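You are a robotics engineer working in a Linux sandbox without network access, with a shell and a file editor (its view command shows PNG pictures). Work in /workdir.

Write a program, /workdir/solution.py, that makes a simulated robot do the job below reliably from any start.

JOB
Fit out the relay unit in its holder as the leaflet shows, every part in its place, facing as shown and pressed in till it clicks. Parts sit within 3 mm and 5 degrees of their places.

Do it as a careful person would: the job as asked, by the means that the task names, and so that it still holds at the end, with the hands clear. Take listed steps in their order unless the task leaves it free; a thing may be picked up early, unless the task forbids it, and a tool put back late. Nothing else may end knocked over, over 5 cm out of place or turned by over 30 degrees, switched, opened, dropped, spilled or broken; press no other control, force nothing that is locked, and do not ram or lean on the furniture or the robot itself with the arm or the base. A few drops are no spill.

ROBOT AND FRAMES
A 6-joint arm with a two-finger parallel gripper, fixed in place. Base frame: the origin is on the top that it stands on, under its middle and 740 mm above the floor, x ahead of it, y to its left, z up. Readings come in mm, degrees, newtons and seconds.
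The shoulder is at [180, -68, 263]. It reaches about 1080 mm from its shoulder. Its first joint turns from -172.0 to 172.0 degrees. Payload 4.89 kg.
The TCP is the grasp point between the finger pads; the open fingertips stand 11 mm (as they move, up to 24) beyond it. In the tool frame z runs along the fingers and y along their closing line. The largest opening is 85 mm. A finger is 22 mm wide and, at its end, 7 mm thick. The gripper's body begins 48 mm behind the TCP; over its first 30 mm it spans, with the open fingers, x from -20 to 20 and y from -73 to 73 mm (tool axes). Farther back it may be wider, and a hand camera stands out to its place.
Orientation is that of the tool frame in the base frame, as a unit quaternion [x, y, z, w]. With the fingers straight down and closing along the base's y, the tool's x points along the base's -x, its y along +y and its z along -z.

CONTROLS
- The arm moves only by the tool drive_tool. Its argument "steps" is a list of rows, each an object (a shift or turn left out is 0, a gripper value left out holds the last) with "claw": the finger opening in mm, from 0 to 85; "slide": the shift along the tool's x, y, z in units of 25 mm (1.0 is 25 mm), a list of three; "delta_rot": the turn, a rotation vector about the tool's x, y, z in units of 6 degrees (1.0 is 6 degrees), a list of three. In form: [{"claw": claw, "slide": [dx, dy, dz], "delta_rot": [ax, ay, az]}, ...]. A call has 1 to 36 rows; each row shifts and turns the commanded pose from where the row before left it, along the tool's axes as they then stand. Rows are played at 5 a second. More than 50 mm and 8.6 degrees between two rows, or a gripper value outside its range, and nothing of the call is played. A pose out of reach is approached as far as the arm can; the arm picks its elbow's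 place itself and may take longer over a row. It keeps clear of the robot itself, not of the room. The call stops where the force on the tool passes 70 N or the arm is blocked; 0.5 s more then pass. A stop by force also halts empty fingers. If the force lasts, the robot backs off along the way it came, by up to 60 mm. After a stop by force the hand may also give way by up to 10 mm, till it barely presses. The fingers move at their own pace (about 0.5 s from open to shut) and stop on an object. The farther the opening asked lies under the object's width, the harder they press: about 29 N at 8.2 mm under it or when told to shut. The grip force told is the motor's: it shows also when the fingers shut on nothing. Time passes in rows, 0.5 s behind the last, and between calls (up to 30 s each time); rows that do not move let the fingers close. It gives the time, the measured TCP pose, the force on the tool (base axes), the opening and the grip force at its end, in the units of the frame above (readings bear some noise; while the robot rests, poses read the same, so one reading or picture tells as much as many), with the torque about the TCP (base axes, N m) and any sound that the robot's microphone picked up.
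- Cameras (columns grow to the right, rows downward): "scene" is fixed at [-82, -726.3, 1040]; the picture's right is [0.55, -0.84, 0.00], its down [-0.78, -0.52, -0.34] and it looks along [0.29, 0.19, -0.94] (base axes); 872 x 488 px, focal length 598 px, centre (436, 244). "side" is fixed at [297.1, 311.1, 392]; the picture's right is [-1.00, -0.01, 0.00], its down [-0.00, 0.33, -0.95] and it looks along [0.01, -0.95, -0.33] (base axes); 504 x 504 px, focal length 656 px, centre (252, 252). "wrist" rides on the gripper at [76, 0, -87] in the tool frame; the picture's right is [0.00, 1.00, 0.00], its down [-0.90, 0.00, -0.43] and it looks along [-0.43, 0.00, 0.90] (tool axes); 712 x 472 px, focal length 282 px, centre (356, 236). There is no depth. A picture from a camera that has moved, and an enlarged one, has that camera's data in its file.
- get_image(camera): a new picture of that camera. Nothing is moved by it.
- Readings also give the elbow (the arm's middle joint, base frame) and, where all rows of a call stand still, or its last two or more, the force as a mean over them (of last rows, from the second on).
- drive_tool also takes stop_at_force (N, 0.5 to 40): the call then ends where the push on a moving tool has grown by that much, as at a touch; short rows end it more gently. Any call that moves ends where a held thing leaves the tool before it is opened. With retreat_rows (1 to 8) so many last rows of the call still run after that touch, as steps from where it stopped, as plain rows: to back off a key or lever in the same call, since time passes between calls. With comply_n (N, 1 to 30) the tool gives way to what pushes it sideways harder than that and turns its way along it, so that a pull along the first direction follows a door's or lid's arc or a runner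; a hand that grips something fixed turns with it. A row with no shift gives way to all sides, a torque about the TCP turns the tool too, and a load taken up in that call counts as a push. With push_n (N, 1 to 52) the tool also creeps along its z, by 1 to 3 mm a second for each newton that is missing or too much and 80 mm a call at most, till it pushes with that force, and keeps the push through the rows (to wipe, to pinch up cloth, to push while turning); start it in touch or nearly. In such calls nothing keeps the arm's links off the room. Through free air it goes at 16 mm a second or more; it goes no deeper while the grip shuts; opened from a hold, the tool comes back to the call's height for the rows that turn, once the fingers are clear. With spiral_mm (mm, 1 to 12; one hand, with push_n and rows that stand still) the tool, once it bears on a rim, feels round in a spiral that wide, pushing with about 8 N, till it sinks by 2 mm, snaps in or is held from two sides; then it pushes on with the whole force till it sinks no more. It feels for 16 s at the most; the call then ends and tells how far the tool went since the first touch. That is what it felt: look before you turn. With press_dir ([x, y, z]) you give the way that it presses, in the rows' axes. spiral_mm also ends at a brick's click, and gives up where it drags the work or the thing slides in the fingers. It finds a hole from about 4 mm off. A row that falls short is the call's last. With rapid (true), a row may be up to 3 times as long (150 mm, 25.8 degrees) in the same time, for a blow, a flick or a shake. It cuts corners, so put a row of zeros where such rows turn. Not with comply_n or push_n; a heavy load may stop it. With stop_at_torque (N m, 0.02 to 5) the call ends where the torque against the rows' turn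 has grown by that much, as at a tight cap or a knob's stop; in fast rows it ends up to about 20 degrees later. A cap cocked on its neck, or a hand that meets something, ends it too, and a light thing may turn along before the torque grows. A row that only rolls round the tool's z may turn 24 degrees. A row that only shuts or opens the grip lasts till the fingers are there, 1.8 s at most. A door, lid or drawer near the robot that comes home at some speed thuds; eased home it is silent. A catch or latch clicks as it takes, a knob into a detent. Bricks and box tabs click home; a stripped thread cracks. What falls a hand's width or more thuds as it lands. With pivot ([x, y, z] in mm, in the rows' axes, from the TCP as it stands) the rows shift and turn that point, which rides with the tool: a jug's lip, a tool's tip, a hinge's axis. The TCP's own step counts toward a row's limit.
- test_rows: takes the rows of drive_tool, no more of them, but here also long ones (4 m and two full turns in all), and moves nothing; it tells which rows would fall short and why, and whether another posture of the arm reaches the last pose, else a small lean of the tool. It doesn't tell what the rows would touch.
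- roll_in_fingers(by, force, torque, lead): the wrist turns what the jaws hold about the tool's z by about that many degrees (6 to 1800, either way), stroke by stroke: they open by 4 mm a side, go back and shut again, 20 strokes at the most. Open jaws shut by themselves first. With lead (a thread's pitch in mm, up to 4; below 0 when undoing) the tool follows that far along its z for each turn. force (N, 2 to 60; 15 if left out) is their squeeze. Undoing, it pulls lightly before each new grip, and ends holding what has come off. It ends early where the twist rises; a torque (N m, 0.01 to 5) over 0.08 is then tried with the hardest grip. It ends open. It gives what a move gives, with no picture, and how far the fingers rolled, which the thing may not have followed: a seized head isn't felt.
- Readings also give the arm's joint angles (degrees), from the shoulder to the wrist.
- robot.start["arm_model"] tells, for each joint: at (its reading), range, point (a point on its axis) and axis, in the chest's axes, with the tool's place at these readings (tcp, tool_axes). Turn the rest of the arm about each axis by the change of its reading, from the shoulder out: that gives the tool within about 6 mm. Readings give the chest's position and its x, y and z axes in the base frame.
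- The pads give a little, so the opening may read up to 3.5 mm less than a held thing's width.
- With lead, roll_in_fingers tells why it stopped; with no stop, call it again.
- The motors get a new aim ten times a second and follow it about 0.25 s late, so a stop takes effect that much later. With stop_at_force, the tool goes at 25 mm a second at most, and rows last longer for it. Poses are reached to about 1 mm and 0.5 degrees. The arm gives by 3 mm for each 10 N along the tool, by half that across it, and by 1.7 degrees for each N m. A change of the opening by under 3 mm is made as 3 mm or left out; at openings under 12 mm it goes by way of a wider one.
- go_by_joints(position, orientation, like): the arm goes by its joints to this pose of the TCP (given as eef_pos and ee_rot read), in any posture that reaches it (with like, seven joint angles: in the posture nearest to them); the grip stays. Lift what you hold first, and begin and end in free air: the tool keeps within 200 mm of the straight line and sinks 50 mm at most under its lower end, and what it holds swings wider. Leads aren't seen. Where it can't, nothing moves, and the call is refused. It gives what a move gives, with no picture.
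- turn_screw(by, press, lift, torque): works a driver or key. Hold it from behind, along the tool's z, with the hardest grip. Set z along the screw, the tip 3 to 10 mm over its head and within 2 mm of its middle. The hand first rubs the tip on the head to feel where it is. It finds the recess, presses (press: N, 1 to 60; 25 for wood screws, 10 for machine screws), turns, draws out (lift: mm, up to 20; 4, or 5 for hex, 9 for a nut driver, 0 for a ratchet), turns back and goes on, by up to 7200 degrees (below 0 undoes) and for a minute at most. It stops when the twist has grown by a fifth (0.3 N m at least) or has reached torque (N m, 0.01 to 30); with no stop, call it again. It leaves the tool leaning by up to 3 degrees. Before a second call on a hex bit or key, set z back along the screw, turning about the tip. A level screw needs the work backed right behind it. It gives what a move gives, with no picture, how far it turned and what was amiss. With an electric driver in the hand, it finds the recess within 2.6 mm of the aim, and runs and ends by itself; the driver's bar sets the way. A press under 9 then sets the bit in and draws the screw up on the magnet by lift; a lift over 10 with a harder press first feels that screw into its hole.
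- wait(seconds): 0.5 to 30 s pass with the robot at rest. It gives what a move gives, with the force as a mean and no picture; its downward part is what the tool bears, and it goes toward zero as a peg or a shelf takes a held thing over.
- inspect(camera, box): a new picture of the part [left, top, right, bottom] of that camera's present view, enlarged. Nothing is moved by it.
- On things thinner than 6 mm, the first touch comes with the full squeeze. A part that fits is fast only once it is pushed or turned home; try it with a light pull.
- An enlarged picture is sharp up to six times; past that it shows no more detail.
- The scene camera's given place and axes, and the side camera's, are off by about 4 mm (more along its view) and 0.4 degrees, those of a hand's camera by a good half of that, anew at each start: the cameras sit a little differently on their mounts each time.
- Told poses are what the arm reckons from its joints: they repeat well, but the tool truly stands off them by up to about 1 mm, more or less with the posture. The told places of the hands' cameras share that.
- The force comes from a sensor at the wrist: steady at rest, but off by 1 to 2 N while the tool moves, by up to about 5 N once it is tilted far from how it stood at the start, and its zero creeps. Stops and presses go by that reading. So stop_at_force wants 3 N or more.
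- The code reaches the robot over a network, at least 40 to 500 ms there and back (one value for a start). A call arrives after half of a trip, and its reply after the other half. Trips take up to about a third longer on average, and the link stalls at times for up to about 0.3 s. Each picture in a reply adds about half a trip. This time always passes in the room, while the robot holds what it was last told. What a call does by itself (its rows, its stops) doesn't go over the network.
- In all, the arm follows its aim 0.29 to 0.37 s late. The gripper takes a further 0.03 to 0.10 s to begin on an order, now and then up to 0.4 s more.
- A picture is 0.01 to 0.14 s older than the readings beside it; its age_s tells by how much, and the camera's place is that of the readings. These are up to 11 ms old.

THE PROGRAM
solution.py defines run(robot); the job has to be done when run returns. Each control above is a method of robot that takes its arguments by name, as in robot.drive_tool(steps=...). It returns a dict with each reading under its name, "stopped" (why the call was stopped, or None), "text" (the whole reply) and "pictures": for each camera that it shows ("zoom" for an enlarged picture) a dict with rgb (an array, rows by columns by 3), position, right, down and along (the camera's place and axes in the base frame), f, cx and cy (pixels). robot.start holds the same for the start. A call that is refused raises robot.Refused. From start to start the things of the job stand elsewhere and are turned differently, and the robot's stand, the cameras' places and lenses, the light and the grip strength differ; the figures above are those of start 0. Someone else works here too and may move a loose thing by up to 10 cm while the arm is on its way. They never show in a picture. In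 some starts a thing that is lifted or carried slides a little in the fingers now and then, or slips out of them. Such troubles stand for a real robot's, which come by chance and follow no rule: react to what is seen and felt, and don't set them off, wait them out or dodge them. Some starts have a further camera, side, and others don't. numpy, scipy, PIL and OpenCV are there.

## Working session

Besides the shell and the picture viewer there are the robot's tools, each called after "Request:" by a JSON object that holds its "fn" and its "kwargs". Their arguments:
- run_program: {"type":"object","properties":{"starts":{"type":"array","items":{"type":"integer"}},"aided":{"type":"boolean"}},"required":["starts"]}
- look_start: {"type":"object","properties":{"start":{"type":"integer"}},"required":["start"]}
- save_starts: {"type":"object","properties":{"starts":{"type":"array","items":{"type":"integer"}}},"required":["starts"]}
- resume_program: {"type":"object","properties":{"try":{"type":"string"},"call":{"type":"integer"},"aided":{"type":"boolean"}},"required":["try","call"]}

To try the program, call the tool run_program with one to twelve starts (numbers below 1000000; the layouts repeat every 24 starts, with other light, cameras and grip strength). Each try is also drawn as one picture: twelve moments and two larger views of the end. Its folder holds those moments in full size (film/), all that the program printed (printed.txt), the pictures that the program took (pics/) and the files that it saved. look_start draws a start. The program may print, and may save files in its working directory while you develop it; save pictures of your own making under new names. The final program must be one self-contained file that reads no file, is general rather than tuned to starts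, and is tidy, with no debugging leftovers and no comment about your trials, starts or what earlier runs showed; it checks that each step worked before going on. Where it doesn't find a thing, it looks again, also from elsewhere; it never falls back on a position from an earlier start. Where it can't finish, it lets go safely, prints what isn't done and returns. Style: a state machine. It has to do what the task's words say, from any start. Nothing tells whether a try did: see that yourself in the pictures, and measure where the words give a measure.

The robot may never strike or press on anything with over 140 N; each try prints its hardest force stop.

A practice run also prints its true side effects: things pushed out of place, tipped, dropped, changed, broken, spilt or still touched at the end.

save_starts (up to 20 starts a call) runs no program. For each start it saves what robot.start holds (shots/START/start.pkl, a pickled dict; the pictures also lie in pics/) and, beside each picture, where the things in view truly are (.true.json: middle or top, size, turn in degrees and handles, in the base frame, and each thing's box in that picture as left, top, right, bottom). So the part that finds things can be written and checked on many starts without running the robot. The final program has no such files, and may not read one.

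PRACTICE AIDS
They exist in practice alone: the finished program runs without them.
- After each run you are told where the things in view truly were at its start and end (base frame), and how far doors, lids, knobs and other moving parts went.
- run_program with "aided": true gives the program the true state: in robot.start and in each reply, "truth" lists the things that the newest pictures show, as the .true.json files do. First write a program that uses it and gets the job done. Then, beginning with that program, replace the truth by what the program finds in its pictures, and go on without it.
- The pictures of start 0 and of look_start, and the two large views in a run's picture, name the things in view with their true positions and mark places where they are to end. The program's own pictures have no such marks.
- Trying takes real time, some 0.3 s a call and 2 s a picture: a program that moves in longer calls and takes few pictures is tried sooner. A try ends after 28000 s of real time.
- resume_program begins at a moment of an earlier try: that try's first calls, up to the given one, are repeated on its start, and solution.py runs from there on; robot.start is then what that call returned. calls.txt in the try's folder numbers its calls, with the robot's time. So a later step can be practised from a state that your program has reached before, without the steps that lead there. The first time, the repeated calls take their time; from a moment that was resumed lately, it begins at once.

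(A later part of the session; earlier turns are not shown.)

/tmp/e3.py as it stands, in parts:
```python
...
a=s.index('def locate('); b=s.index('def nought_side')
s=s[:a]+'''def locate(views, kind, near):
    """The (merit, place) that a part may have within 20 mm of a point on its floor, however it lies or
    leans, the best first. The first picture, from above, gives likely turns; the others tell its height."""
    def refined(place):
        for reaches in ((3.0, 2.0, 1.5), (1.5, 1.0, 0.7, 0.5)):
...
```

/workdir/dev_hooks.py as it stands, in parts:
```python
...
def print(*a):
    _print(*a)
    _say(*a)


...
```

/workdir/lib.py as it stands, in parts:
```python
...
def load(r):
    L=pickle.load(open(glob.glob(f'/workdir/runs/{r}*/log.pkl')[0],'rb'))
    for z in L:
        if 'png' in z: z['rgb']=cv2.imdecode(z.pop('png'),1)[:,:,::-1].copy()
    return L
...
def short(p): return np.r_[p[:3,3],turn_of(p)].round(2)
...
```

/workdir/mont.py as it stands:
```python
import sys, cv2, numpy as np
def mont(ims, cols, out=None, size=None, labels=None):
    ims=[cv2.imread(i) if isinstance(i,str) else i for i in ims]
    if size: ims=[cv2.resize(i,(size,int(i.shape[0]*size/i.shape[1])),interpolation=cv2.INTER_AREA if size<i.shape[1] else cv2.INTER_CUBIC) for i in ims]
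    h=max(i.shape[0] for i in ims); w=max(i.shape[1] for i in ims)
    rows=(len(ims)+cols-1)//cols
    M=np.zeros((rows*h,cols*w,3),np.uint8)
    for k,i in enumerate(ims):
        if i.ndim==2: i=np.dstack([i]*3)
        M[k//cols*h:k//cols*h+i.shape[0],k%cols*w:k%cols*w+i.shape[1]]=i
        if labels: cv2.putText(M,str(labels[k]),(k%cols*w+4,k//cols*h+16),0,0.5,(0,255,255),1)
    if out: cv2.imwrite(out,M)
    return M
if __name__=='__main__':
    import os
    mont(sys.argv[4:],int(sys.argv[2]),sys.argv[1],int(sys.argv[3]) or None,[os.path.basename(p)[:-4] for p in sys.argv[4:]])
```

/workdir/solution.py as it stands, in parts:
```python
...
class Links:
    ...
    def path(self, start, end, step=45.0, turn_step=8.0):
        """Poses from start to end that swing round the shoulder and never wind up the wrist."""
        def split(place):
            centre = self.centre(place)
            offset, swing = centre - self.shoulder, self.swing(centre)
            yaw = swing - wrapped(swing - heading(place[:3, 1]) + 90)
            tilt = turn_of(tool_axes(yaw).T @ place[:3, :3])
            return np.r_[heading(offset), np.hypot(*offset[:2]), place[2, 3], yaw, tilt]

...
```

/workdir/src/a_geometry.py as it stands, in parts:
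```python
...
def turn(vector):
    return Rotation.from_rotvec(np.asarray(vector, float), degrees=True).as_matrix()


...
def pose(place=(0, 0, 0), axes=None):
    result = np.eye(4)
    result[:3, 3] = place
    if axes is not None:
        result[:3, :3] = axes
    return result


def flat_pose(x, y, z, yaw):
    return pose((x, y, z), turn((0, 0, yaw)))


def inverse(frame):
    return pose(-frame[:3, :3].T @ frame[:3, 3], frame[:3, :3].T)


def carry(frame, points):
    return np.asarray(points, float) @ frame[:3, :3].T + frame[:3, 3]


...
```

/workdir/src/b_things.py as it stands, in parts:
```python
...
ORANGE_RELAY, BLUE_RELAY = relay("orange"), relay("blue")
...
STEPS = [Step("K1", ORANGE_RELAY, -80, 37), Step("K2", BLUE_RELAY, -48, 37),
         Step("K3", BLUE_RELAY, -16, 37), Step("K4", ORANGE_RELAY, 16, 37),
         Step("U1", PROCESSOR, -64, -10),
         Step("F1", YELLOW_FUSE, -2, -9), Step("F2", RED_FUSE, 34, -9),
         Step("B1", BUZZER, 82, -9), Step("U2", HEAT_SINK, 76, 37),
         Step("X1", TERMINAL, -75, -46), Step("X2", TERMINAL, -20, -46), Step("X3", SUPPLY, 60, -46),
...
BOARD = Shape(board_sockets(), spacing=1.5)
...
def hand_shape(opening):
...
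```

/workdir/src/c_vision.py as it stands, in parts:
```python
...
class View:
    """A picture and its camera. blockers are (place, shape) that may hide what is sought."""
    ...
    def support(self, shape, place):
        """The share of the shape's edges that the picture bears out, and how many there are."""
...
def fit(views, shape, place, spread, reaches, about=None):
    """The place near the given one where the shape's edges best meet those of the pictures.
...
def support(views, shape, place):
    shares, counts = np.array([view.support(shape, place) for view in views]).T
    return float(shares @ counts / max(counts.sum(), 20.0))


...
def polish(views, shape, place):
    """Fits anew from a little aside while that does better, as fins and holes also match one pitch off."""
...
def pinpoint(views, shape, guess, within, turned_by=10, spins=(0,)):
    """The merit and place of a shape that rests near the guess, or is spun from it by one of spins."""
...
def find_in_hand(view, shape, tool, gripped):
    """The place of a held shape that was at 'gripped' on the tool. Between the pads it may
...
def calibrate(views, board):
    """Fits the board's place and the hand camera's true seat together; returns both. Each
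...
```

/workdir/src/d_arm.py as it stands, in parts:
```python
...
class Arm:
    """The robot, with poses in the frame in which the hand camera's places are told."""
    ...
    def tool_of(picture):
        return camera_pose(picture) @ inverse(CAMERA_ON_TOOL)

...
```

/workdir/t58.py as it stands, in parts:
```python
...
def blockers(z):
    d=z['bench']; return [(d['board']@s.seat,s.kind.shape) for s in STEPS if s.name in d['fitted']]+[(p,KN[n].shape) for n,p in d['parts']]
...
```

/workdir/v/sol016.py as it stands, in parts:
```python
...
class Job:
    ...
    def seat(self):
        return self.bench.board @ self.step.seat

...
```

View /workdir/v/a.png

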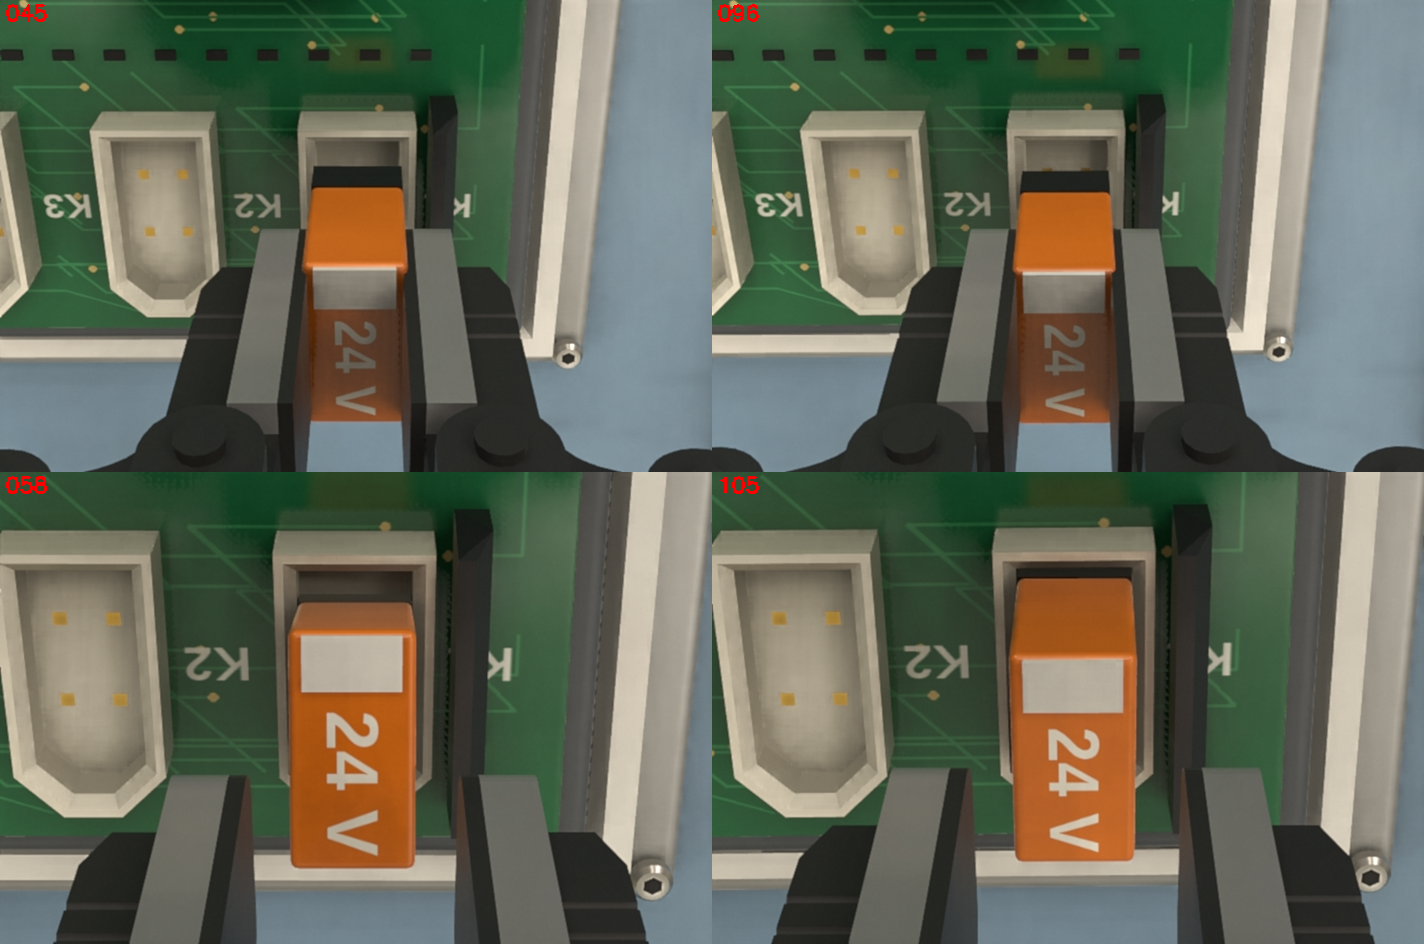

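```bash
cd /workdir && cat > t65.py <<'EOF'
from lib import *
import lib
lib._say=lambda *a:None
R='runs/042_start214/pics/'
def pic(n):
    z=json.load(open(f'{R}{n:03d}_zoom.json')); z['rgb']=cv2.imread(f'{R}{n:03d}_zoom.png')[:,:,::-1].copy(); return z
def vw(n,op,mount=None): 
    z=pic(n); return View(z,mount,None,[(Arm.tool_of(z),hand_shape(op))]),Arm.tool_of(z)
board,mount=calibrate([vw(n,12)[0] for n in (9,13,16,20,23)],flat_pose(273,-549,0,-90))
print(short(board),short(mount))
sh=ORANGE_RELAY.shape; seat=board@STEPS[0].seat
v,tool=vw(35,22,mount); _,p=pinpoint([v],sh,flat_pose(183,-338,4,-81),10); print(polish([v],sh,p)[0],short(p))
v,tool=vw(39,22,mount); p=fit([v],sh,p,(1,1,.2,.2,.2,2),(1,.7,.5),pose(carry(p,sh.middle))); print(short(p),support([v],sh,p)); g=inverse(tool)@p
for n in (43,45):
    v,tool=vw(n,12,mount); q=find_in_hand(v,sh,tool,g); v.blockers.append((q,sh))
    b=fit([v],BOARD,board,(0.7,0.7,0.3,0.05,0.05,0.2),(1.2,.8,.5),seat)
    print(n,support([v],sh,q),'in hand',short(inverse(tool@g)@q),'to seat',short(inverse(b@STEPS[0].seat)@q),'board',short(inverse(seat)@b@STEPS[0].seat))
for n in (58,105):
    v,tool=vw(n,18,mount); best=max((fit([v],sh,seat@pose((0,y,z),turn((a,0,0))),(1,1,1,5,1,1),(1.5,1,.7,.5)) for y in (0,2,4) for z in (0,2,4) for a in (0,6,12,18)),key=lambda q:support([v],sh,q))
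    print(n,support([v],sh,best),short(inverse(seat)@best),'tool',short(inverse(seat)@tool))
EOF
python3 t65.py
```

```text
[ 271.55 -550.55   -0.08    0.12    0.06  -89.87] [ 1.91  0.09 -1.31  0.19  0.06  0.01]
0.9485590178431068 [ 183.06 -339.01    4.12    0.15   -0.1   -81.01]
[ 183.1  -339.03    4.2     0.22   -0.17  -81.07] 0.9870892914345714
43 0.0 in hand [-0.17  0.23  0.08  0.64 -0.17 -0.04] to seat [ 0.08  0.06 39.33  0.95  0.01  0.09] board [-0.25  0.12 -0.09 -0.01  0.01  0.  ]
45 0.0 in hand [-0.13  0.13  0.07  0.34 -0.17 -0.25] to seat [-0.03 -1.07 14.82 -0.33  0.33 -0.05] board [-0.03  0.02  0.1  -0.01 -0.   -0.06]
58 0.9622691772821655 [-0.08  3.95  5.14 16.1  -0.05  0.13] tool [  -0.45   -1.59   68.2   127.3  -127.17    0.33]
105 0.8995906136447419 [ 0.04 -0.38  1.36 -0.26  0.35 -0.05] tool [   0.17   -2.25   68.88  126.54 -127.05   -0.26]
```

Request:
{"fn": "run_program", "kwargs": {"starts": [224,225,226,227,228,229,230,231,232,233,234,235]}}

```text
start 224: the program ran to its end; ended at 455 s after 288 calls; force stops 0; side effects: none; picture: runs/043_start224/film.png
truly, at the start (base frame, mm): power relay middle [184.0, -360.0, 18.0], turned -70.0 degrees; power relay middle [163.0, -272.0, 18.0], turned -86.0 degrees; power relay middle [252.0, -343.0, 18.0], turned -62.0 degrees; power relay middle [231.0, -256.0, 18.0], turned -81.0 degrees; blade fuse middle [145.0, -806.0, 17.0], turned -90.0 degrees; blade fuse middle [145.0, -856.0, 17.0], turned -90.0 degrees; terminal block middle [203.0, -786.0, 16.0], turned -82.0 degrees; terminal block middle [203.0, -876.0, 16.0], turned -96.0 degrees; supply block middle [258.0, -786.0, 16.0], turned -98.0 degrees; processor module middle [258.0, -871.0, 13.0], turned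 -85.0 degrees; heat sink middle [310.0, -786.0, 17.0], turned -78.0 degrees; buzzer middle [310.0, -871.0, 14.0], turned -90.0 degrees; relay guard middle [316.0, -281.0, 21.0], turned -74.0 degrees; leaflet middle [564.0, -575.0, 133.0], turned -92.0 degrees; relay kit tray middle [246.0, -298.0, 6.0], turned -76.0 degrees
truly, at the end (base frame, mm): power relay middle [309.0, -471.0, 34.0], turned -90.0 degrees; power relay middle [309.0, -535.0, 34.0], turned -90.0 degrees; power relay middle [309.0, -503.0, 34.0], turned -90.0 degrees; power relay middle [309.0, -567.0, 34.0], turned -90.0 degrees; blade fuse middle [263.0, -585.0, 30.0], turned -90.0 degrees; blade fuse middle [263.0, -549.0, 30.0], turned -90.0 degrees; terminal block middle [226.0, -476.0, 33.0], turned -89.0 degrees; terminal block middle [226.0, -531.0, 33.0], turned -90.0 degrees; supply block middle [226.0, -611.0, 33.0], turned -90.0 degrees; processor module middle [262.0, -487.0, 29.0], turned -90.0 degrees; heat sink middle [309.0, -627.0, 34.0], turned -90.0 degrees; buzzer middle [263.0, -633.0, 30.0], turned -90.0 degrees; relay guard middle [309.0, -519.0, 36.0], turned -90.0 degrees; relay unit middle [273.0, -551.0, 18.0], turned -90.0 degrees; leaflet middle [564.0, -575.0, 133.0], turned -92.0 degrees; relay kit tray middle [246.0, -298.0, 6.0], turned -76.0 degrees

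start 225: the program ran to its end; ended at 434 s after 287 calls; force stops 0; side effects: none; picture: runs/043_start225/film.png
truly, at the start (base frame, mm): power relay middle [169.0, -335.0, 18.0], turned -74.0 degrees; power relay middle [153.0, -246.0, 18.0], turned -90.0 degrees; power relay middle [238.0, -322.0, 18.0], turned -66.0 degrees; power relay middle [222.0, -233.0, 18.0], turned -85.0 degrees; blade fuse middle [221.0, -815.0, 17.0], turned -108.0 degrees; blade fuse middle [205.0, -862.0, 17.0], turned -108.0 degrees; terminal block middle [282.0, -814.0, 16.0], turned -100.0 degrees; terminal block middle [254.0, -899.0, 16.0], turned -114.0 degrees; supply block middle [334.0, -831.0, 16.0], turned -116.0 degrees; processor module middle [308.0, -912.0, 13.0], turned -103.0 degrees; heat sink middle [383.0, -847.0, 17.0], turned -96.0 degrees; buzzer middle [357.0, -928.0, 14.0], turned -108.0 degrees; relay guard middle [305.0, -264.0, 21.0], turned -78.0 degrees; leaflet middle [565.0, -453.0, 133.0], turned -90.0 degrees; relay unit middle [273.0, -550.0, 18.0], turned -90.0 degrees; relay kit tray middle [235.0, -277.0, 6.0], turned -80.0 degrees
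truly, at the end (base frame, mm): power relay middle [309.0, -469.0, 34.0], turned -90.0 degrees; power relay middle [309.0, -533.0, 34.0], turned -90.0 degrees; power relay middle [309.0, -501.0, 34.0], turned -90.0 degrees; power relay middle [309.0, -565.0, 34.0], turned -90.0 degrees; blade fuse middle [264.0, -584.0, 30.0], turned -90.0 degrees; blade fuse middle [263.0, -548.0, 30.0], turned -89.0 degrees; terminal block middle [226.0, -475.0, 33.0], turned -90.0 degrees; terminal block middle [226.0, -530.0, 33.0], turned -89.0 degrees; supply block middle [227.0, -610.0, 33.0], turned -89.0 degrees; processor module middle [262.0, -486.0, 29.0], turned -90.0 degrees; heat sink middle [310.0, -625.0, 34.0], turned -90.0 degrees; buzzer middle [264.0, -632.0, 30.0], turned -109.0 degrees; relay guard middle [309.0, -517.0, 36.0], turned -89.0 degrees; relay unit middle [273.0, -549.0, 18.0], turned -90.0 degrees; leaflet middle [565.0, -453.0, 133.0], turned -90.0 degrees; relay kit tray middle [235.0, -277.0, 6.0], turned -80.0 degrees

start 226: the program ran to its end; ended at 505 s after 303 calls; force stops 0; side effects: none; picture: runs/043_start226/film.png
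truly, at the start (base frame, mm): power relay middle [200.0, -347.0, 18.0], turned -68.0 degrees; power relay middle [175.0, -260.0, 18.0], turned -84.0 degrees; power relay middle [267.0, -328.0, 18.0], turned -60.0 degrees; power relay middle [243.0, -241.0, 18.0], turned -79.0 degrees; blade fuse middle [166.0, -795.0, 17.0], turned -118.0 degrees; blade fuse middle [142.0, -839.0, 17.0], turned -118.0 degrees; terminal block middle [226.0, -804.0, 16.0], turned -110.0 degrees; terminal block middle [184.0, -884.0, 16.0], turned -124.0 degrees; supply block middle [275.0, -830.0, 16.0], turned -126.0 degrees; processor module middle [235.0, -905.0, 13.0], turned -113.0 degrees; heat sink middle [321.0, -854.0, 17.0], turned -106.0 degrees; buzzer middle [281.0, -929.0, 14.0], turned -118.0 degrees; relay guard middle [329.0, -263.0, 21.0], turned -72.0 degrees; fuse stand middle [154.0, -817.0, 9.0], turned -118.0 degrees; relay unit middle [273.0, -550.0, 18.0], turned -90.0 degrees; small parts tray middle [225.0, -854.0, 6.0], turned -118.0 degrees
truly, at the end (base frame, mm): power relay middle [310.0, -470.0, 34.0], turned -90.0 degrees; power relay middle [310.0, -534.0, 34.0], turned -90.0 degrees; power relay middle [310.0, -502.0, 34.0], turned -90.0 degrees; power relay middle [310.0, -566.0, 34.0], turned -90.0 degrees; blade fuse middle [264.0, -585.0, 30.0], turned -90.0 degrees; blade fuse middle [264.0, -548.0, 30.0], turned -90.0 degrees; terminal block middle [227.0, -475.0, 33.0], turned -90.0 degrees; terminal block middle [227.0, -530.0, 33.0], turned -90.0 degrees; supply block middle [227.0, -610.0, 33.0], turned -90.0 degrees; processor module middle [263.0, -486.0, 29.0], turned -90.0 degrees; heat sink middle [310.0, -626.0, 34.0],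 turned -90.0 degrees; buzzer middle [264.0, -632.0, 30.0], turned -118.0 degrees; relay guard middle [310.0, -518.0, 36.0], turned -90.0 degrees; relay unit middle [274.0, -550.0, 18.0], turned -90.0 degrees; leaflet middle [560.0, -643.0, 133.0], turned -84.0 degrees; relay kit tray middle [260.0, -283.0, 6.0], turned -74.0 degrees
Trouble in APPROACH: the supply block isn't where it was

start 227: the program ran to its end; ended at 428 s after 283 calls; force stops 0; side effects: none; picture: runs/043_start227/film.png
truly, at the start (base frame, mm): power relay middle [194.0, -375.0, 18.0], turned -95.0 degrees; power relay middle [211.0, -287.0, 18.0], turned -111.0 degrees; power relay middle [263.0, -388.0, 18.0], turned -87.0 degrees; power relay middle [280.0, -300.0, 18.0], turned -106.0 degrees; blade fuse middle [225.0, -843.0, 17.0], turned -96.0 degrees; blade fuse middle [220.0, -893.0, 17.0], turned -96.0 degrees; terminal block middle [284.0, -829.0, 16.0], turned -88.0 degrees; terminal block middle [275.0, -919.0, 16.0], turned -102.0 degrees; supply block middle [339.0, -835.0, 16.0], turned -104.0 degrees; processor module middle [330.0, -919.0, 13.0], turned -91.0 degrees; heat sink middle [391.0, -840.0, 17.0], turned -84.0 degrees; buzzer middle [382.0, -924.0, 14.0], turned -96.0 degrees; relay guard middle [347.0, -359.0, 21.0], turned -99.0 degrees; relay kit tray middle [276.0, -345.0, 6.0], turned -101.0 degrees; scrap tray middle [228.0, 50.0, 13.0], turned -90.0 degrees
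truly, at the end (base frame, mm): power relay middle [309.0, -520.0, 34.0], turned -89.0 degrees; power relay middle [310.0, -584.0, 34.0], turned -90.0 degrees; power relay middle [310.0, -552.0, 34.0], turned -89.0 degrees; power relay middle [310.0, -616.0, 34.0], turned -90.0 degrees; blade fuse middle [264.0, -634.0, 30.0], turned -89.0 degrees; blade fuse middle [264.0, -598.0, 30.0], turned -90.0 degrees; terminal block middle [227.0, -525.0, 33.0], turned -89.0 degrees; terminal block middle [227.0, -580.0, 33.0], turned -90.0 degrees; supply block middle [227.0, -660.0, 33.0], turned -90.0 degrees; processor module middle [263.0, -536.0, 29.0], turned -90.0 degrees; heat sink middle [310.0, -676.0, 34.0], turned -90.0 degrees; buzzer middle [264.0, -682.0, 30.0], turned -96.0 degrees; relay guard middle [310.0, -568.0, 36.0], turned -90.0 degrees; relay unit middle [274.0, -600.0, 18.0], turned -90.0 degrees; relay kit tray middle [276.0, -345.0, 6.0], turned -101.0 degrees; leaflet middle [581.0, -654.0, 133.0], turned -91.0 degrees

start 228: the program ran to its end; ended at 560 s after 292 calls; force stops 0; side effects: none; picture: runs/043_start228/film.png
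truly, at the start (base frame, mm): power relay middle [321.0, 182.0, 18.0], turned 18.0 degrees; power relay middle [233.0, 163.0, 18.0], turned 2.0 degrees; power relay middle [306.0, 250.0, 18.0], turned 26.0 degrees; power relay middle [218.0, 231.0, 18.0], turned 7.0 degrees; blade fuse middle [853.0, 156.0, 17.0], turned 12.0 degrees; blade fuse middle [902.0, 166.0, 17.0], turned 12.0 degrees; terminal block middle [822.0, 208.0, 16.0], turned 20.0 degrees; terminal block middle [910.0, 227.0, 16.0], turned 6.0 degrees; supply block middle [811.0, 262.0, 16.0], turned 4.0 degrees; processor module middle [894.0, 280.0, 13.0], turned 17.0 degrees; heat sink middle [800.0, 313.0, 17.0], turned 24.0 degrees; buzzer middle [883.0, 331.0, 14.0], turned 12.0 degrees; relay guard middle [246.0, 316.0, 21.0], turned 14.0 degrees; relay unit middle [550.0, 273.0, 18.0], turned 0.0 degrees; fuse stand middle [878.0, 161.0, 9.0], turned 12.0 degrees; small parts tray middle [861.0, 239.0, 6.0], turned 12.0 degrees
truly, at the end (base frame, mm): power relay middle [470.0, 309.0, 34.0], turned 0.0 degrees; power relay middle [534.0, 309.0, 34.0], turned 0.0 degrees; power relay middle [502.0, 309.0, 34.0], turned 0.0 degrees; power relay middle [566.0, 309.0, 34.0], turned -1.0 degrees; blade fuse middle [584.0, 263.0, 30.0], turned -1.0 degrees; blade fuse middle [548.0, 263.0, 30.0], turned 0.0 degrees; terminal block middle [475.0, 226.0, 33.0], turned 0.0 degrees; terminal block middle [530.0, 226.0, 33.0], turned 0.0 degrees; supply block middle [610.0, 226.0, 33.0], turned 0.0 degrees; processor module middle [486.0, 262.0, 29.0], turned 0.0 degrees; heat sink middle [626.0, 309.0, 34.0], turned 0.0 degrees; buzzer middle [632.0, 263.0, 30.0], turned 12.0 degrees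; relay guard middle [518.0, 309.0, 36.0], turned 0.0 degrees; relay unit middle [550.0, 273.0, 18.0], turned 0.0 degrees; leaflet middle [606.0, 544.0, 133.0], turned -4.0 degrees; relay kit tray middle [261.0, 246.0, 6.0], turned 12.0 degrees

start 229: the program ran to its end; ended at 438 s after 286 calls; force stops 0; side effects: none; picture: runs/043_start229/film.png
truly, at the start (base frame, mm): power relay middle [154.0, -340.0, 18.0], turned -89.0 degrees; power relay middle [162.0, -250.0, 18.0], turned -105.0 degrees; power relay middle [224.0, -346.0, 18.0], turned -81.0 degrees; power relay middle [232.0, -257.0, 18.0], turned -100.0 degrees; blade fuse middle [158.0, -813.0, 17.0], turned -118.0 degrees; blade fuse middle [134.0, -857.0, 17.0], turned -118.0 degrees; terminal block middle [218.0, -823.0, 16.0], turned -110.0 degrees; terminal block middle [176.0, -902.0, 16.0], turned -124.0 degrees; supply block middle [267.0, -849.0, 16.0], turned -126.0 degrees; processor module middle [227.0, -924.0, 13.0], turned -113.0 degrees; heat sink middle [313.0, -873.0, 17.0], turned -106.0 degrees; buzzer middle [272.0, -948.0, 14.0], turned -118.0 degrees; relay guard middle [305.0, -308.0, 21.0], turned -93.0 degrees; fuse stand middle [146.0, -835.0, 9.0], turned -118.0 degrees
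truly, at the end (base frame, mm): power relay middle [309.0, -520.0, 34.0], turned -90.0 degrees; power relay middle [310.0, -584.0, 34.0], turned -90.0 degrees; power relay middle [310.0, -552.0, 34.0], turned -90.0 degrees; power relay middle [310.0, -616.0, 34.0], turned -90.0 degrees; blade fuse middle [264.0, -634.0, 30.0], turned -90.0 degrees; blade fuse middle [264.0, -598.0, 30.0], turned -90.0 degrees; terminal block middle [226.0, -525.0, 33.0], turned -89.0 degrees; terminal block middle [227.0, -580.0, 33.0], turned -89.0 degrees; supply block middle [227.0, -660.0, 33.0], turned -90.0 degrees; processor module middle [263.0, -536.0, 29.0], turned -90.0 degrees; heat sink middle [310.0, -676.0, 34.0], turned -90.0 degrees; buzzer middle [264.0, -682.0, 30.0], turned -119.0 degrees; relay guard middle [310.0, -568.0, 36.0], turned -90.0 degrees; relay unit middle [274.0, -600.0, 18.0], turned -90.0 degrees; leaflet middle [531.0, -530.0, 133.0], turned -91.0 degrees; relay kit tray middle [233.0, -302.0, 6.0], turned -95.0 degrees

start 230: the program ran to its end; ended at 447 s after 292 calls; force stops 0; side effects: none; picture: runs/043_start230/film.png
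truly, at the start (base frame, mm): power relay middle [219.0, -356.0, 18.0], turned -61.0 degrees; power relay middle [185.0, -272.0, 18.0], turned -77.0 degrees; power relay middle [284.0, -329.0, 18.0], turned -53.0 degrees; power relay middle [249.0, -246.0, 18.0], turned -72.0 degrees; blade fuse middle [117.0, -871.0, 17.0], turned -100.0 degrees; blade fuse middle [108.0, -920.0, 17.0], turned -100.0 degrees; terminal block middle [178.0, -862.0, 16.0], turned -92.0 degrees; terminal block middle [162.0, -950.0, 16.0], turned -106.0 degrees; supply block middle [232.0, -872.0, 16.0], turned -108.0 degrees; processor module middle [217.0, -955.0, 13.0], turned -95.0 degrees; heat sink middle [283.0, -881.0, 17.0], turned -88.0 degrees; buzzer middle [268.0, -964.0, 14.0], turned -100.0 degrees; relay guard middle [338.0, -258.0, 21.0], turned -65.0 degrees; relay unit middle [273.0, -600.0, 18.0], turned -90.0 degrees
truly, at the end (base frame, mm): power relay middle [309.0, -520.0, 34.0], turned -90.0 degrees; power relay middle [309.0, -584.0, 34.0], turned -90.0 degrees; power relay middle [309.0, -552.0, 34.0], turned -90.0 degrees; power relay middle [309.0, -616.0, 34.0], turned -90.0 degrees; blade fuse middle [263.0, -634.0, 30.0], turned -90.0 degrees; blade fuse middle [263.0, -598.0, 30.0], turned -90.0 degrees; terminal block middle [226.0, -525.0, 33.0], turned -90.0 degrees; terminal block middle [226.0, -580.0, 33.0], turned -90.0 degrees; supply block middle [226.0, -660.0, 33.0], turned -90.0 degrees; processor module middle [262.0, -536.0, 29.0], turned -91.0 degrees; heat sink middle [309.0, -676.0, 34.0], turned -90.0 degrees; buzzer middle [263.0, -682.0, 30.0], turned -100.0 degrees; relay guard middle [309.0, -568.0, 36.0], turned -90.0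 degrees; relay unit middle [273.0, -600.0, 18.0], turned -90.0 degrees; leaflet middle [513.0, -674.0, 133.0], turned -80.0 degrees; relay kit tray middle [271.0, -285.0, 6.0], turned -67.0 degrees

start 231: the program ran to its end; ended at 651 s after 363 calls; force stops 0; side effects: none; picture: runs/043_start231/film.png
truly, at the start (base frame, mm): power relay middle [200.0, -329.0, 18.0], turned -84.0 degrees; power relay middle [199.0, -239.0, 18.0], turned -100.0 degrees; power relay middle [270.0, -328.0, 18.0], turned -76.0 degrees; power relay middle [269.0, -238.0, 18.0], turned -95.0 degrees; blade fuse middle [193.0, -780.0, 17.0], turned -100.0 degrees; blade fuse middle [185.0, -829.0, 17.0], turned -100.0 degrees; terminal block middle [254.0, -770.0, 16.0], turned -92.0 degrees; terminal block middle [238.0, -859.0, 16.0], turned -106.0 degrees; supply block middle [308.0, -779.0, 16.0], turned -108.0 degrees; processor module middle [293.0, -863.0, 13.0], turned -95.0 degrees; heat sink middle [359.0, -788.0, 17.0], turned -88.0 degrees; buzzer middle [345.0, -872.0, 14.0], turned -100.0 degrees; relay guard middle [346.0, -283.0, 21.0], turned -88.0 degrees; relay unit middle [273.0, -550.0, 18.0], turned -90.0 degrees; relay kit tray middle [274.0, -283.0, 6.0], turned -90.0 degrees; fuse stand middle [189.0, -805.0, 9.0], turned -100.0 degrees
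truly, at the end (base frame, mm): power relay middle [309.0, -471.0, 34.0], turned -90.0 degrees; power relay middle [309.0, -535.0, 34.0], turned -90.0 degrees; power relay middle [309.0, -503.0, 34.0], turned -90.0 degrees; power relay middle [309.0, -567.0, 34.0], turned -90.0 degrees; blade fuse middle [263.0, -584.0, 30.0], turned -89.0 degrees; blade fuse middle [263.0, -549.0, 30.0], turned -91.0 degrees; terminal block middle [226.0, -475.0, 33.0], turned -90.0 degrees; terminal block middle [226.0, -530.0, 33.0], turned -90.0 degrees; supply block middle [226.0, -610.0, 33.0], turned -90.0 degrees; processor module middle [262.0, -486.0, 29.0], turned -90.0 degrees; heat sink middle [309.0, -627.0, 34.0], turned -90.0 degrees; buzzer middle [263.0, -632.0, 30.0], turned -99.0 degrees; relay guard middle [309.0, -519.0, 36.0], turned -90.0 degrees; relay unit middle [273.0, -550.0, 18.0], turned -90.0 degrees; relay kit tray middle [274.0, -283.0, 6.0], turned -90.0 degrees; leaflet middle [569.0, -653.0, 133.0], turned -91.0 degrees
Trouble in CARRY: stopped in row 17: the held thing left the tool; the commanded pose is now the measured one

start 232: the program ran to its end; ended at 438 s after 294 calls; force stops 0; side effects: none; picture: runs/043_start232/film.png
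truly, at the start (base frame, mm): power relay middle [170.0, -331.0, 18.0], turned -80.0 degrees; power relay middle [163.0, -241.0, 18.0], turned -96.0 degrees; power relay middle [240.0, -326.0, 18.0], turned -72.0 degrees; power relay middle [233.0, -236.0, 18.0], turned -91.0 degrees; blade fuse middle [210.0, -842.0, 17.0], turned -78.0 degrees; blade fuse middle [221.0, -891.0, 17.0], turned -78.0 degrees; terminal block middle [263.0, -810.0, 16.0], turned -70.0 degrees; terminal block middle [282.0, -898.0, 16.0], turned -84.0 degrees; supply block middle [317.0, -798.0, 16.0], turned -86.0 degrees; processor module middle [335.0, -881.0, 13.0], turned -73.0 degrees; heat sink middle [367.0, -787.0, 17.0], turned -66.0 degrees; buzzer middle [386.0, -870.0, 14.0], turned -78.0 degrees; relay guard middle [313.0, -276.0, 21.0], turned -84.0 degrees; relay unit middle [273.0, -550.0, 18.0], turned -90.0 degrees; fuse stand middle [216.0, -866.0, 9.0], turned -78.0 degrees; small parts tray middle [294.0, -849.0, 6.0], turned -78.0 degrees
truly, at the end (base frame, mm): power relay middle [309.0, -470.0, 34.0], turned -90.0 degrees; power relay middle [309.0, -534.0, 34.0], turned -90.0 degrees; power relay middle [309.0, -502.0, 34.0], turned -90.0 degrees; power relay middle [309.0, -566.0, 34.0], turned -90.0 degrees; blade fuse middle [263.0, -584.0, 30.0], turned -90.0 degrees; blade fuse middle [263.0, -548.0, 30.0], turned -91.0 degrees; terminal block middle [226.0, -475.0, 33.0], turned -90.0 degrees; terminal block middle [226.0, -530.0, 33.0], turned -90.0 degrees; supply block middle [226.0, -610.0, 33.0], turned -90.0 degrees; processor module middle [262.0, -486.0, 29.0], turned -90.0 degrees; heat sink middle [309.0, -626.0, 34.0], turned -90.0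 degrees; buzzer middle [263.0, -632.0, 30.0], turned -78.0 degrees; relay guard middle [309.0, -518.0, 36.0], turned -90.0 degrees; relay unit middle [273.0, -550.0, 18.0], turned -90.0 degrees; leaflet middle [557.0, -479.0, 133.0], turned -83.0 degrees; relay kit tray middle [241.0, -281.0, 6.0], turned -86.0 degrees

start 233: the program ran to its end; ended at 494 s after 294 calls; force stops 0; side effects: none; picture: runs/043_start233/film.png
truly, at the start (base frame, mm): power relay middle [210.0, -339.0, 18.0], turned -79.0 degrees; power relay middle [202.0, -250.0, 18.0], turned -95.0 degrees; power relay middle [279.0, -334.0, 18.0], turned -71.0 degrees; power relay middle [272.0, -244.0, 18.0], turned -90.0 degrees; blade fuse middle [176.0, -842.0, 17.0], turned -97.0 degrees; blade fuse middle [170.0, -891.0, 17.0], turned -97.0 degrees; terminal block middle [236.0, -829.0, 16.0], turned -89.0 degrees; terminal block middle [226.0, -918.0, 16.0], turned -103.0 degrees; supply block middle [291.0, -835.0, 16.0], turned -105.0 degrees; processor module middle [281.0, -920.0, 13.0], turned -92.0 degrees; heat sink middle [343.0, -842.0, 17.0], turned -85.0 degrees; buzzer middle [332.0, -926.0, 14.0], turned -97.0 degrees; relay guard middle [352.0, -283.0, 21.0], turned -83.0 degrees; relay kit tray middle [281.0, -288.0, 6.0], turned -85.0 degrees; leaflet middle [540.0, -562.0, 133.0], turned -89.0 degrees
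truly, at the end (base frame, mm): power relay middle [310.0, -520.0, 34.0], turned -90.0 degrees; power relay middle [310.0, -584.0, 34.0], turned -90.0 degrees; power relay middle [310.0, -552.0, 34.0], turned -90.0 degrees; power relay middle [310.0, -616.0, 34.0], turned -90.0 degrees; blade fuse middle [264.0, -635.0, 30.0], turned -90.0 degrees; blade fuse middle [264.0, -599.0, 30.0], turned -90.0 degrees; terminal block middle [227.0, -526.0, 33.0], turned -89.0 degrees; terminal block middle [227.0, -581.0, 33.0], turned -90.0 degrees; supply block middle [227.0, -661.0, 33.0], turned -91.0 degrees; processor module middle [263.0, -537.0, 29.0], turned -90.0 degrees; heat sink middle [310.0, -676.0, 34.0], turned -90.0 degrees; buzzer middle [264.0, -682.0, 30.0], turned -96.0 degrees; relay guard middle [310.0, -568.0, 36.0], turned -90.0 degrees; relay unit middle [274.0, -600.0, 18.0], turned -90.0 degrees; leaflet middle [540.0, -562.0, 133.0], turned -89.0 degrees; relay kit tray middle [281.0, -288.0, 6.0], turned -85.0 degrees

start 234: the program ran to its end; ended at 593 s after 350 calls; force stops 0; side effects: none; picture: runs/043_start234/film.png
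truly, at the start (base frame, mm): power relay middle [177.0, -329.0, 18.0], turned -84.0 degrees; power relay middle [177.0, -239.0, 18.0], turned -100.0 degrees; power relay middle [247.0, -329.0, 18.0], turned -76.0 degrees; power relay middle [247.0, -239.0, 18.0], turned -95.0 degrees; blade fuse middle [111.0, -767.0, 17.0], turned -122.0 degrees; blade fuse middle [85.0, -809.0, 17.0], turned -122.0 degrees; terminal block middle [171.0, -781.0, 16.0], turned -114.0 degrees; terminal block middle [123.0, -857.0, 16.0], turned -128.0 degrees; supply block middle [218.0, -810.0, 16.0], turned -130.0 degrees; processor module middle [172.0, -882.0, 13.0], turned -117.0 degrees; heat sink middle [262.0, -838.0, 17.0], turned -110.0 degrees; buzzer middle [216.0, -910.0, 14.0], turned -122.0 degrees; relay guard middle [324.0, -284.0, 21.0], turned -88.0 degrees; fuse stand middle [98.0, -788.0, 9.0], turned -122.0 degrees; relay unit middle [273.0, -550.0, 18.0], turned -90.0 degrees; small parts tray middle [166.0, -831.0, 6.0], turned -122.0 degrees
truly, at the end (base frame, mm): power relay middle [310.0, -470.0, 34.0], turned -89.0 degrees; power relay middle [310.0, -534.0, 34.0], turned -90.0 degrees; power relay middle [310.0, -502.0, 34.0], turned -90.0 degrees; power relay middle [310.0, -566.0, 34.0], turned -90.0 degrees; blade fuse middle [264.0, -584.0, 30.0], turned -90.0 degrees; blade fuse middle [264.0, -548.0, 30.0], turned -90.0 degrees; terminal block middle [227.0, -475.0, 33.0], turned -90.0 degrees; terminal block middle [227.0, -530.0, 33.0], turned -89.0 degrees; supply block middle [227.0, -611.0, 33.0], turned -89.0 degrees; processor module middle [263.0, -486.0, 29.0], turned -90.0 degrees; heat sink middle [310.0, -626.0, 34.0], turned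 -90.0 degrees; buzzer middle [264.0, -632.0, 30.0], turned -122.0 degrees; relay guard middle [310.0, -518.0, 36.0], turned -90.0 degrees; relay unit middle [274.0, -550.0, 18.0], turned -90.0 degrees; leaflet middle [553.0, -431.0, 133.0], turned -88.0 degrees; relay kit tray middle [252.0, -284.0, 6.0], turned -90.0 degrees
Trouble in CARRY: stopped in row 5: the held thing left the tool; the commanded pose is now the measured one

start 235: the program ran to its end; ended at 469 s after 292 calls; force stops 0; side effects: none; picture: runs/043_start235/film.png
truly, at the start (base frame, mm): power relay middle [164.0, -269.0, 18.0], turned -102.0 degrees; power relay middle [192.0, -183.0, 18.0], turned -118.0 degrees; power relay middle [230.0, -291.0, 18.0], turned -94.0 degrees; power relay middle [258.0, -205.0, 18.0], turned -113.0 degrees; blade fuse middle [110.0, -855.0, 17.0], turned -74.0 degrees; blade fuse middle [124.0, -903.0, 17.0], turned -74.0 degrees; terminal block middle [161.0, -820.0, 16.0], turned -66.0 degrees; terminal block middle [185.0, -907.0, 16.0], turned -80.0 degrees; supply block middle [214.0, -805.0, 16.0], turned -82.0 degrees; processor module middle [236.0, -887.0, 13.0], turned -69.0 degrees; heat sink middle [264.0, -791.0, 17.0], turned -62.0 degrees; buzzer middle [287.0, -873.0, 14.0], turned -74.0 degrees; relay guard middle [317.0, -272.0, 21.0], turned -106.0 degrees; fuse stand middle [117.0, -879.0, 9.0], turned -74.0 degrees
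truly, at the end (base frame, mm): power relay middle [310.0, -470.0, 34.0], turned -90.0 degrees; power relay middle [310.0, -534.0, 34.0], turned -90.0 degrees; power relay middle [310.0, -502.0, 34.0], turned -89.0 degrees; power relay middle [310.0, -566.0, 34.0], turned -90.0 degrees; blade fuse middle [264.0, -584.0, 30.0], turned -90.0 degrees; blade fuse middle [264.0, -548.0, 30.0], turned -90.0 degrees; terminal block middle [227.0, -475.0, 33.0], turned -90.0 degrees; terminal block middle [227.0, -530.0, 33.0], turned -90.0 degrees; supply block middle [227.0, -610.0, 33.0], turned -90.0 degrees; processor module middle [263.0, -486.0, 29.0], turned -90.0 degrees; heat sink middle [310.0, -626.0, 34.0], turned -90.0 degrees; buzzer middle [264.0, -632.0, 30.0], turned -76.0 degrees; relay guard middle [310.0, -518.0, 36.0], turned -90.0 degrees; relay unit middle [274.0, -550.0, 18.0], turned -90.0 degrees; leaflet middle [564.0, -488.0, 133.0], turned -89.0 degrees; relay kit tray middle [249.0, -250.0, 6.0], turned -108.0 degrees
```

```bash
cd /workdir && cmp solution.py runs/043_start235/solution.py && python3 - <<'EOF'
import cv2,numpy as np,glob
ims=[]
for s in range(212,236):
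    d=glob.glob(f'runs/04[23]_start{s}')[0]
    im=cv2.imread(d+'/film.png')[650:900,800:1050]
    im=cv2.resize(im,(300,300),interpolation=cv2.INTER_CUBIC); cv2.putText(im,str(s),(5,20),0,0.7,(0,0,255),2); ims.append(im)
cv2.imwrite('v/a.png',np.vstack([np.hstack(ims[i:i+6]) for i in range(0,24,6)]))
# the first close looks of each search (three in a row after a wide scan)
import json,os
rows=[]
for s in (217,220,223,226,231,234):
    d=glob.glob(f'runs/04[23]_start{s}')[0]
    calls=[l.split() for l in open(d+'/calls.txt')]
    fs=sorted(glob.glob(d+'/pics/*_zoom.png'))
    insp=[int(c[0]) for c in calls if c[-1]=='inspect']
    names=[c[-1] for c in calls]
    hits=[k for k in range(8,len(insp)-3) if all(insp[k+j+1]-insp[k+j]<=4 and 'test_rows' in names[insp[k+j]:insp[k+j+1]] for j in range(3))]
    print(s,len(fs),len(insp),hits)
    last=-9
    for k in hits:
        if k-last>3:
            im=cv2.resize(cv2.imread(fs[k+1]),(450,298)); cv2.putText(im,f'{s} {os.path.basename(fs[k+1])[:3]}',(5,20),0,0.7,(0,0,255),2); rows.append(im)
        last=k
while len(rows)%4: rows.append(rows[0]*0)
cv2.imwrite('v/b.png',np.vstack([np.hstack(rows[i:i+4]) for i in range(0,len(rows),4)]))
EOF
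```

```text
217 84 84 [19, 20]
220 80 80 [45, 46, 47]
223 95 95 [41, 42, 46, 47, 52, 53]
226 79 79 [63, 64, 65, 66]
231 91 91 [29, 30, 34]
234 89 89 [41, 42, 46, 47]
```

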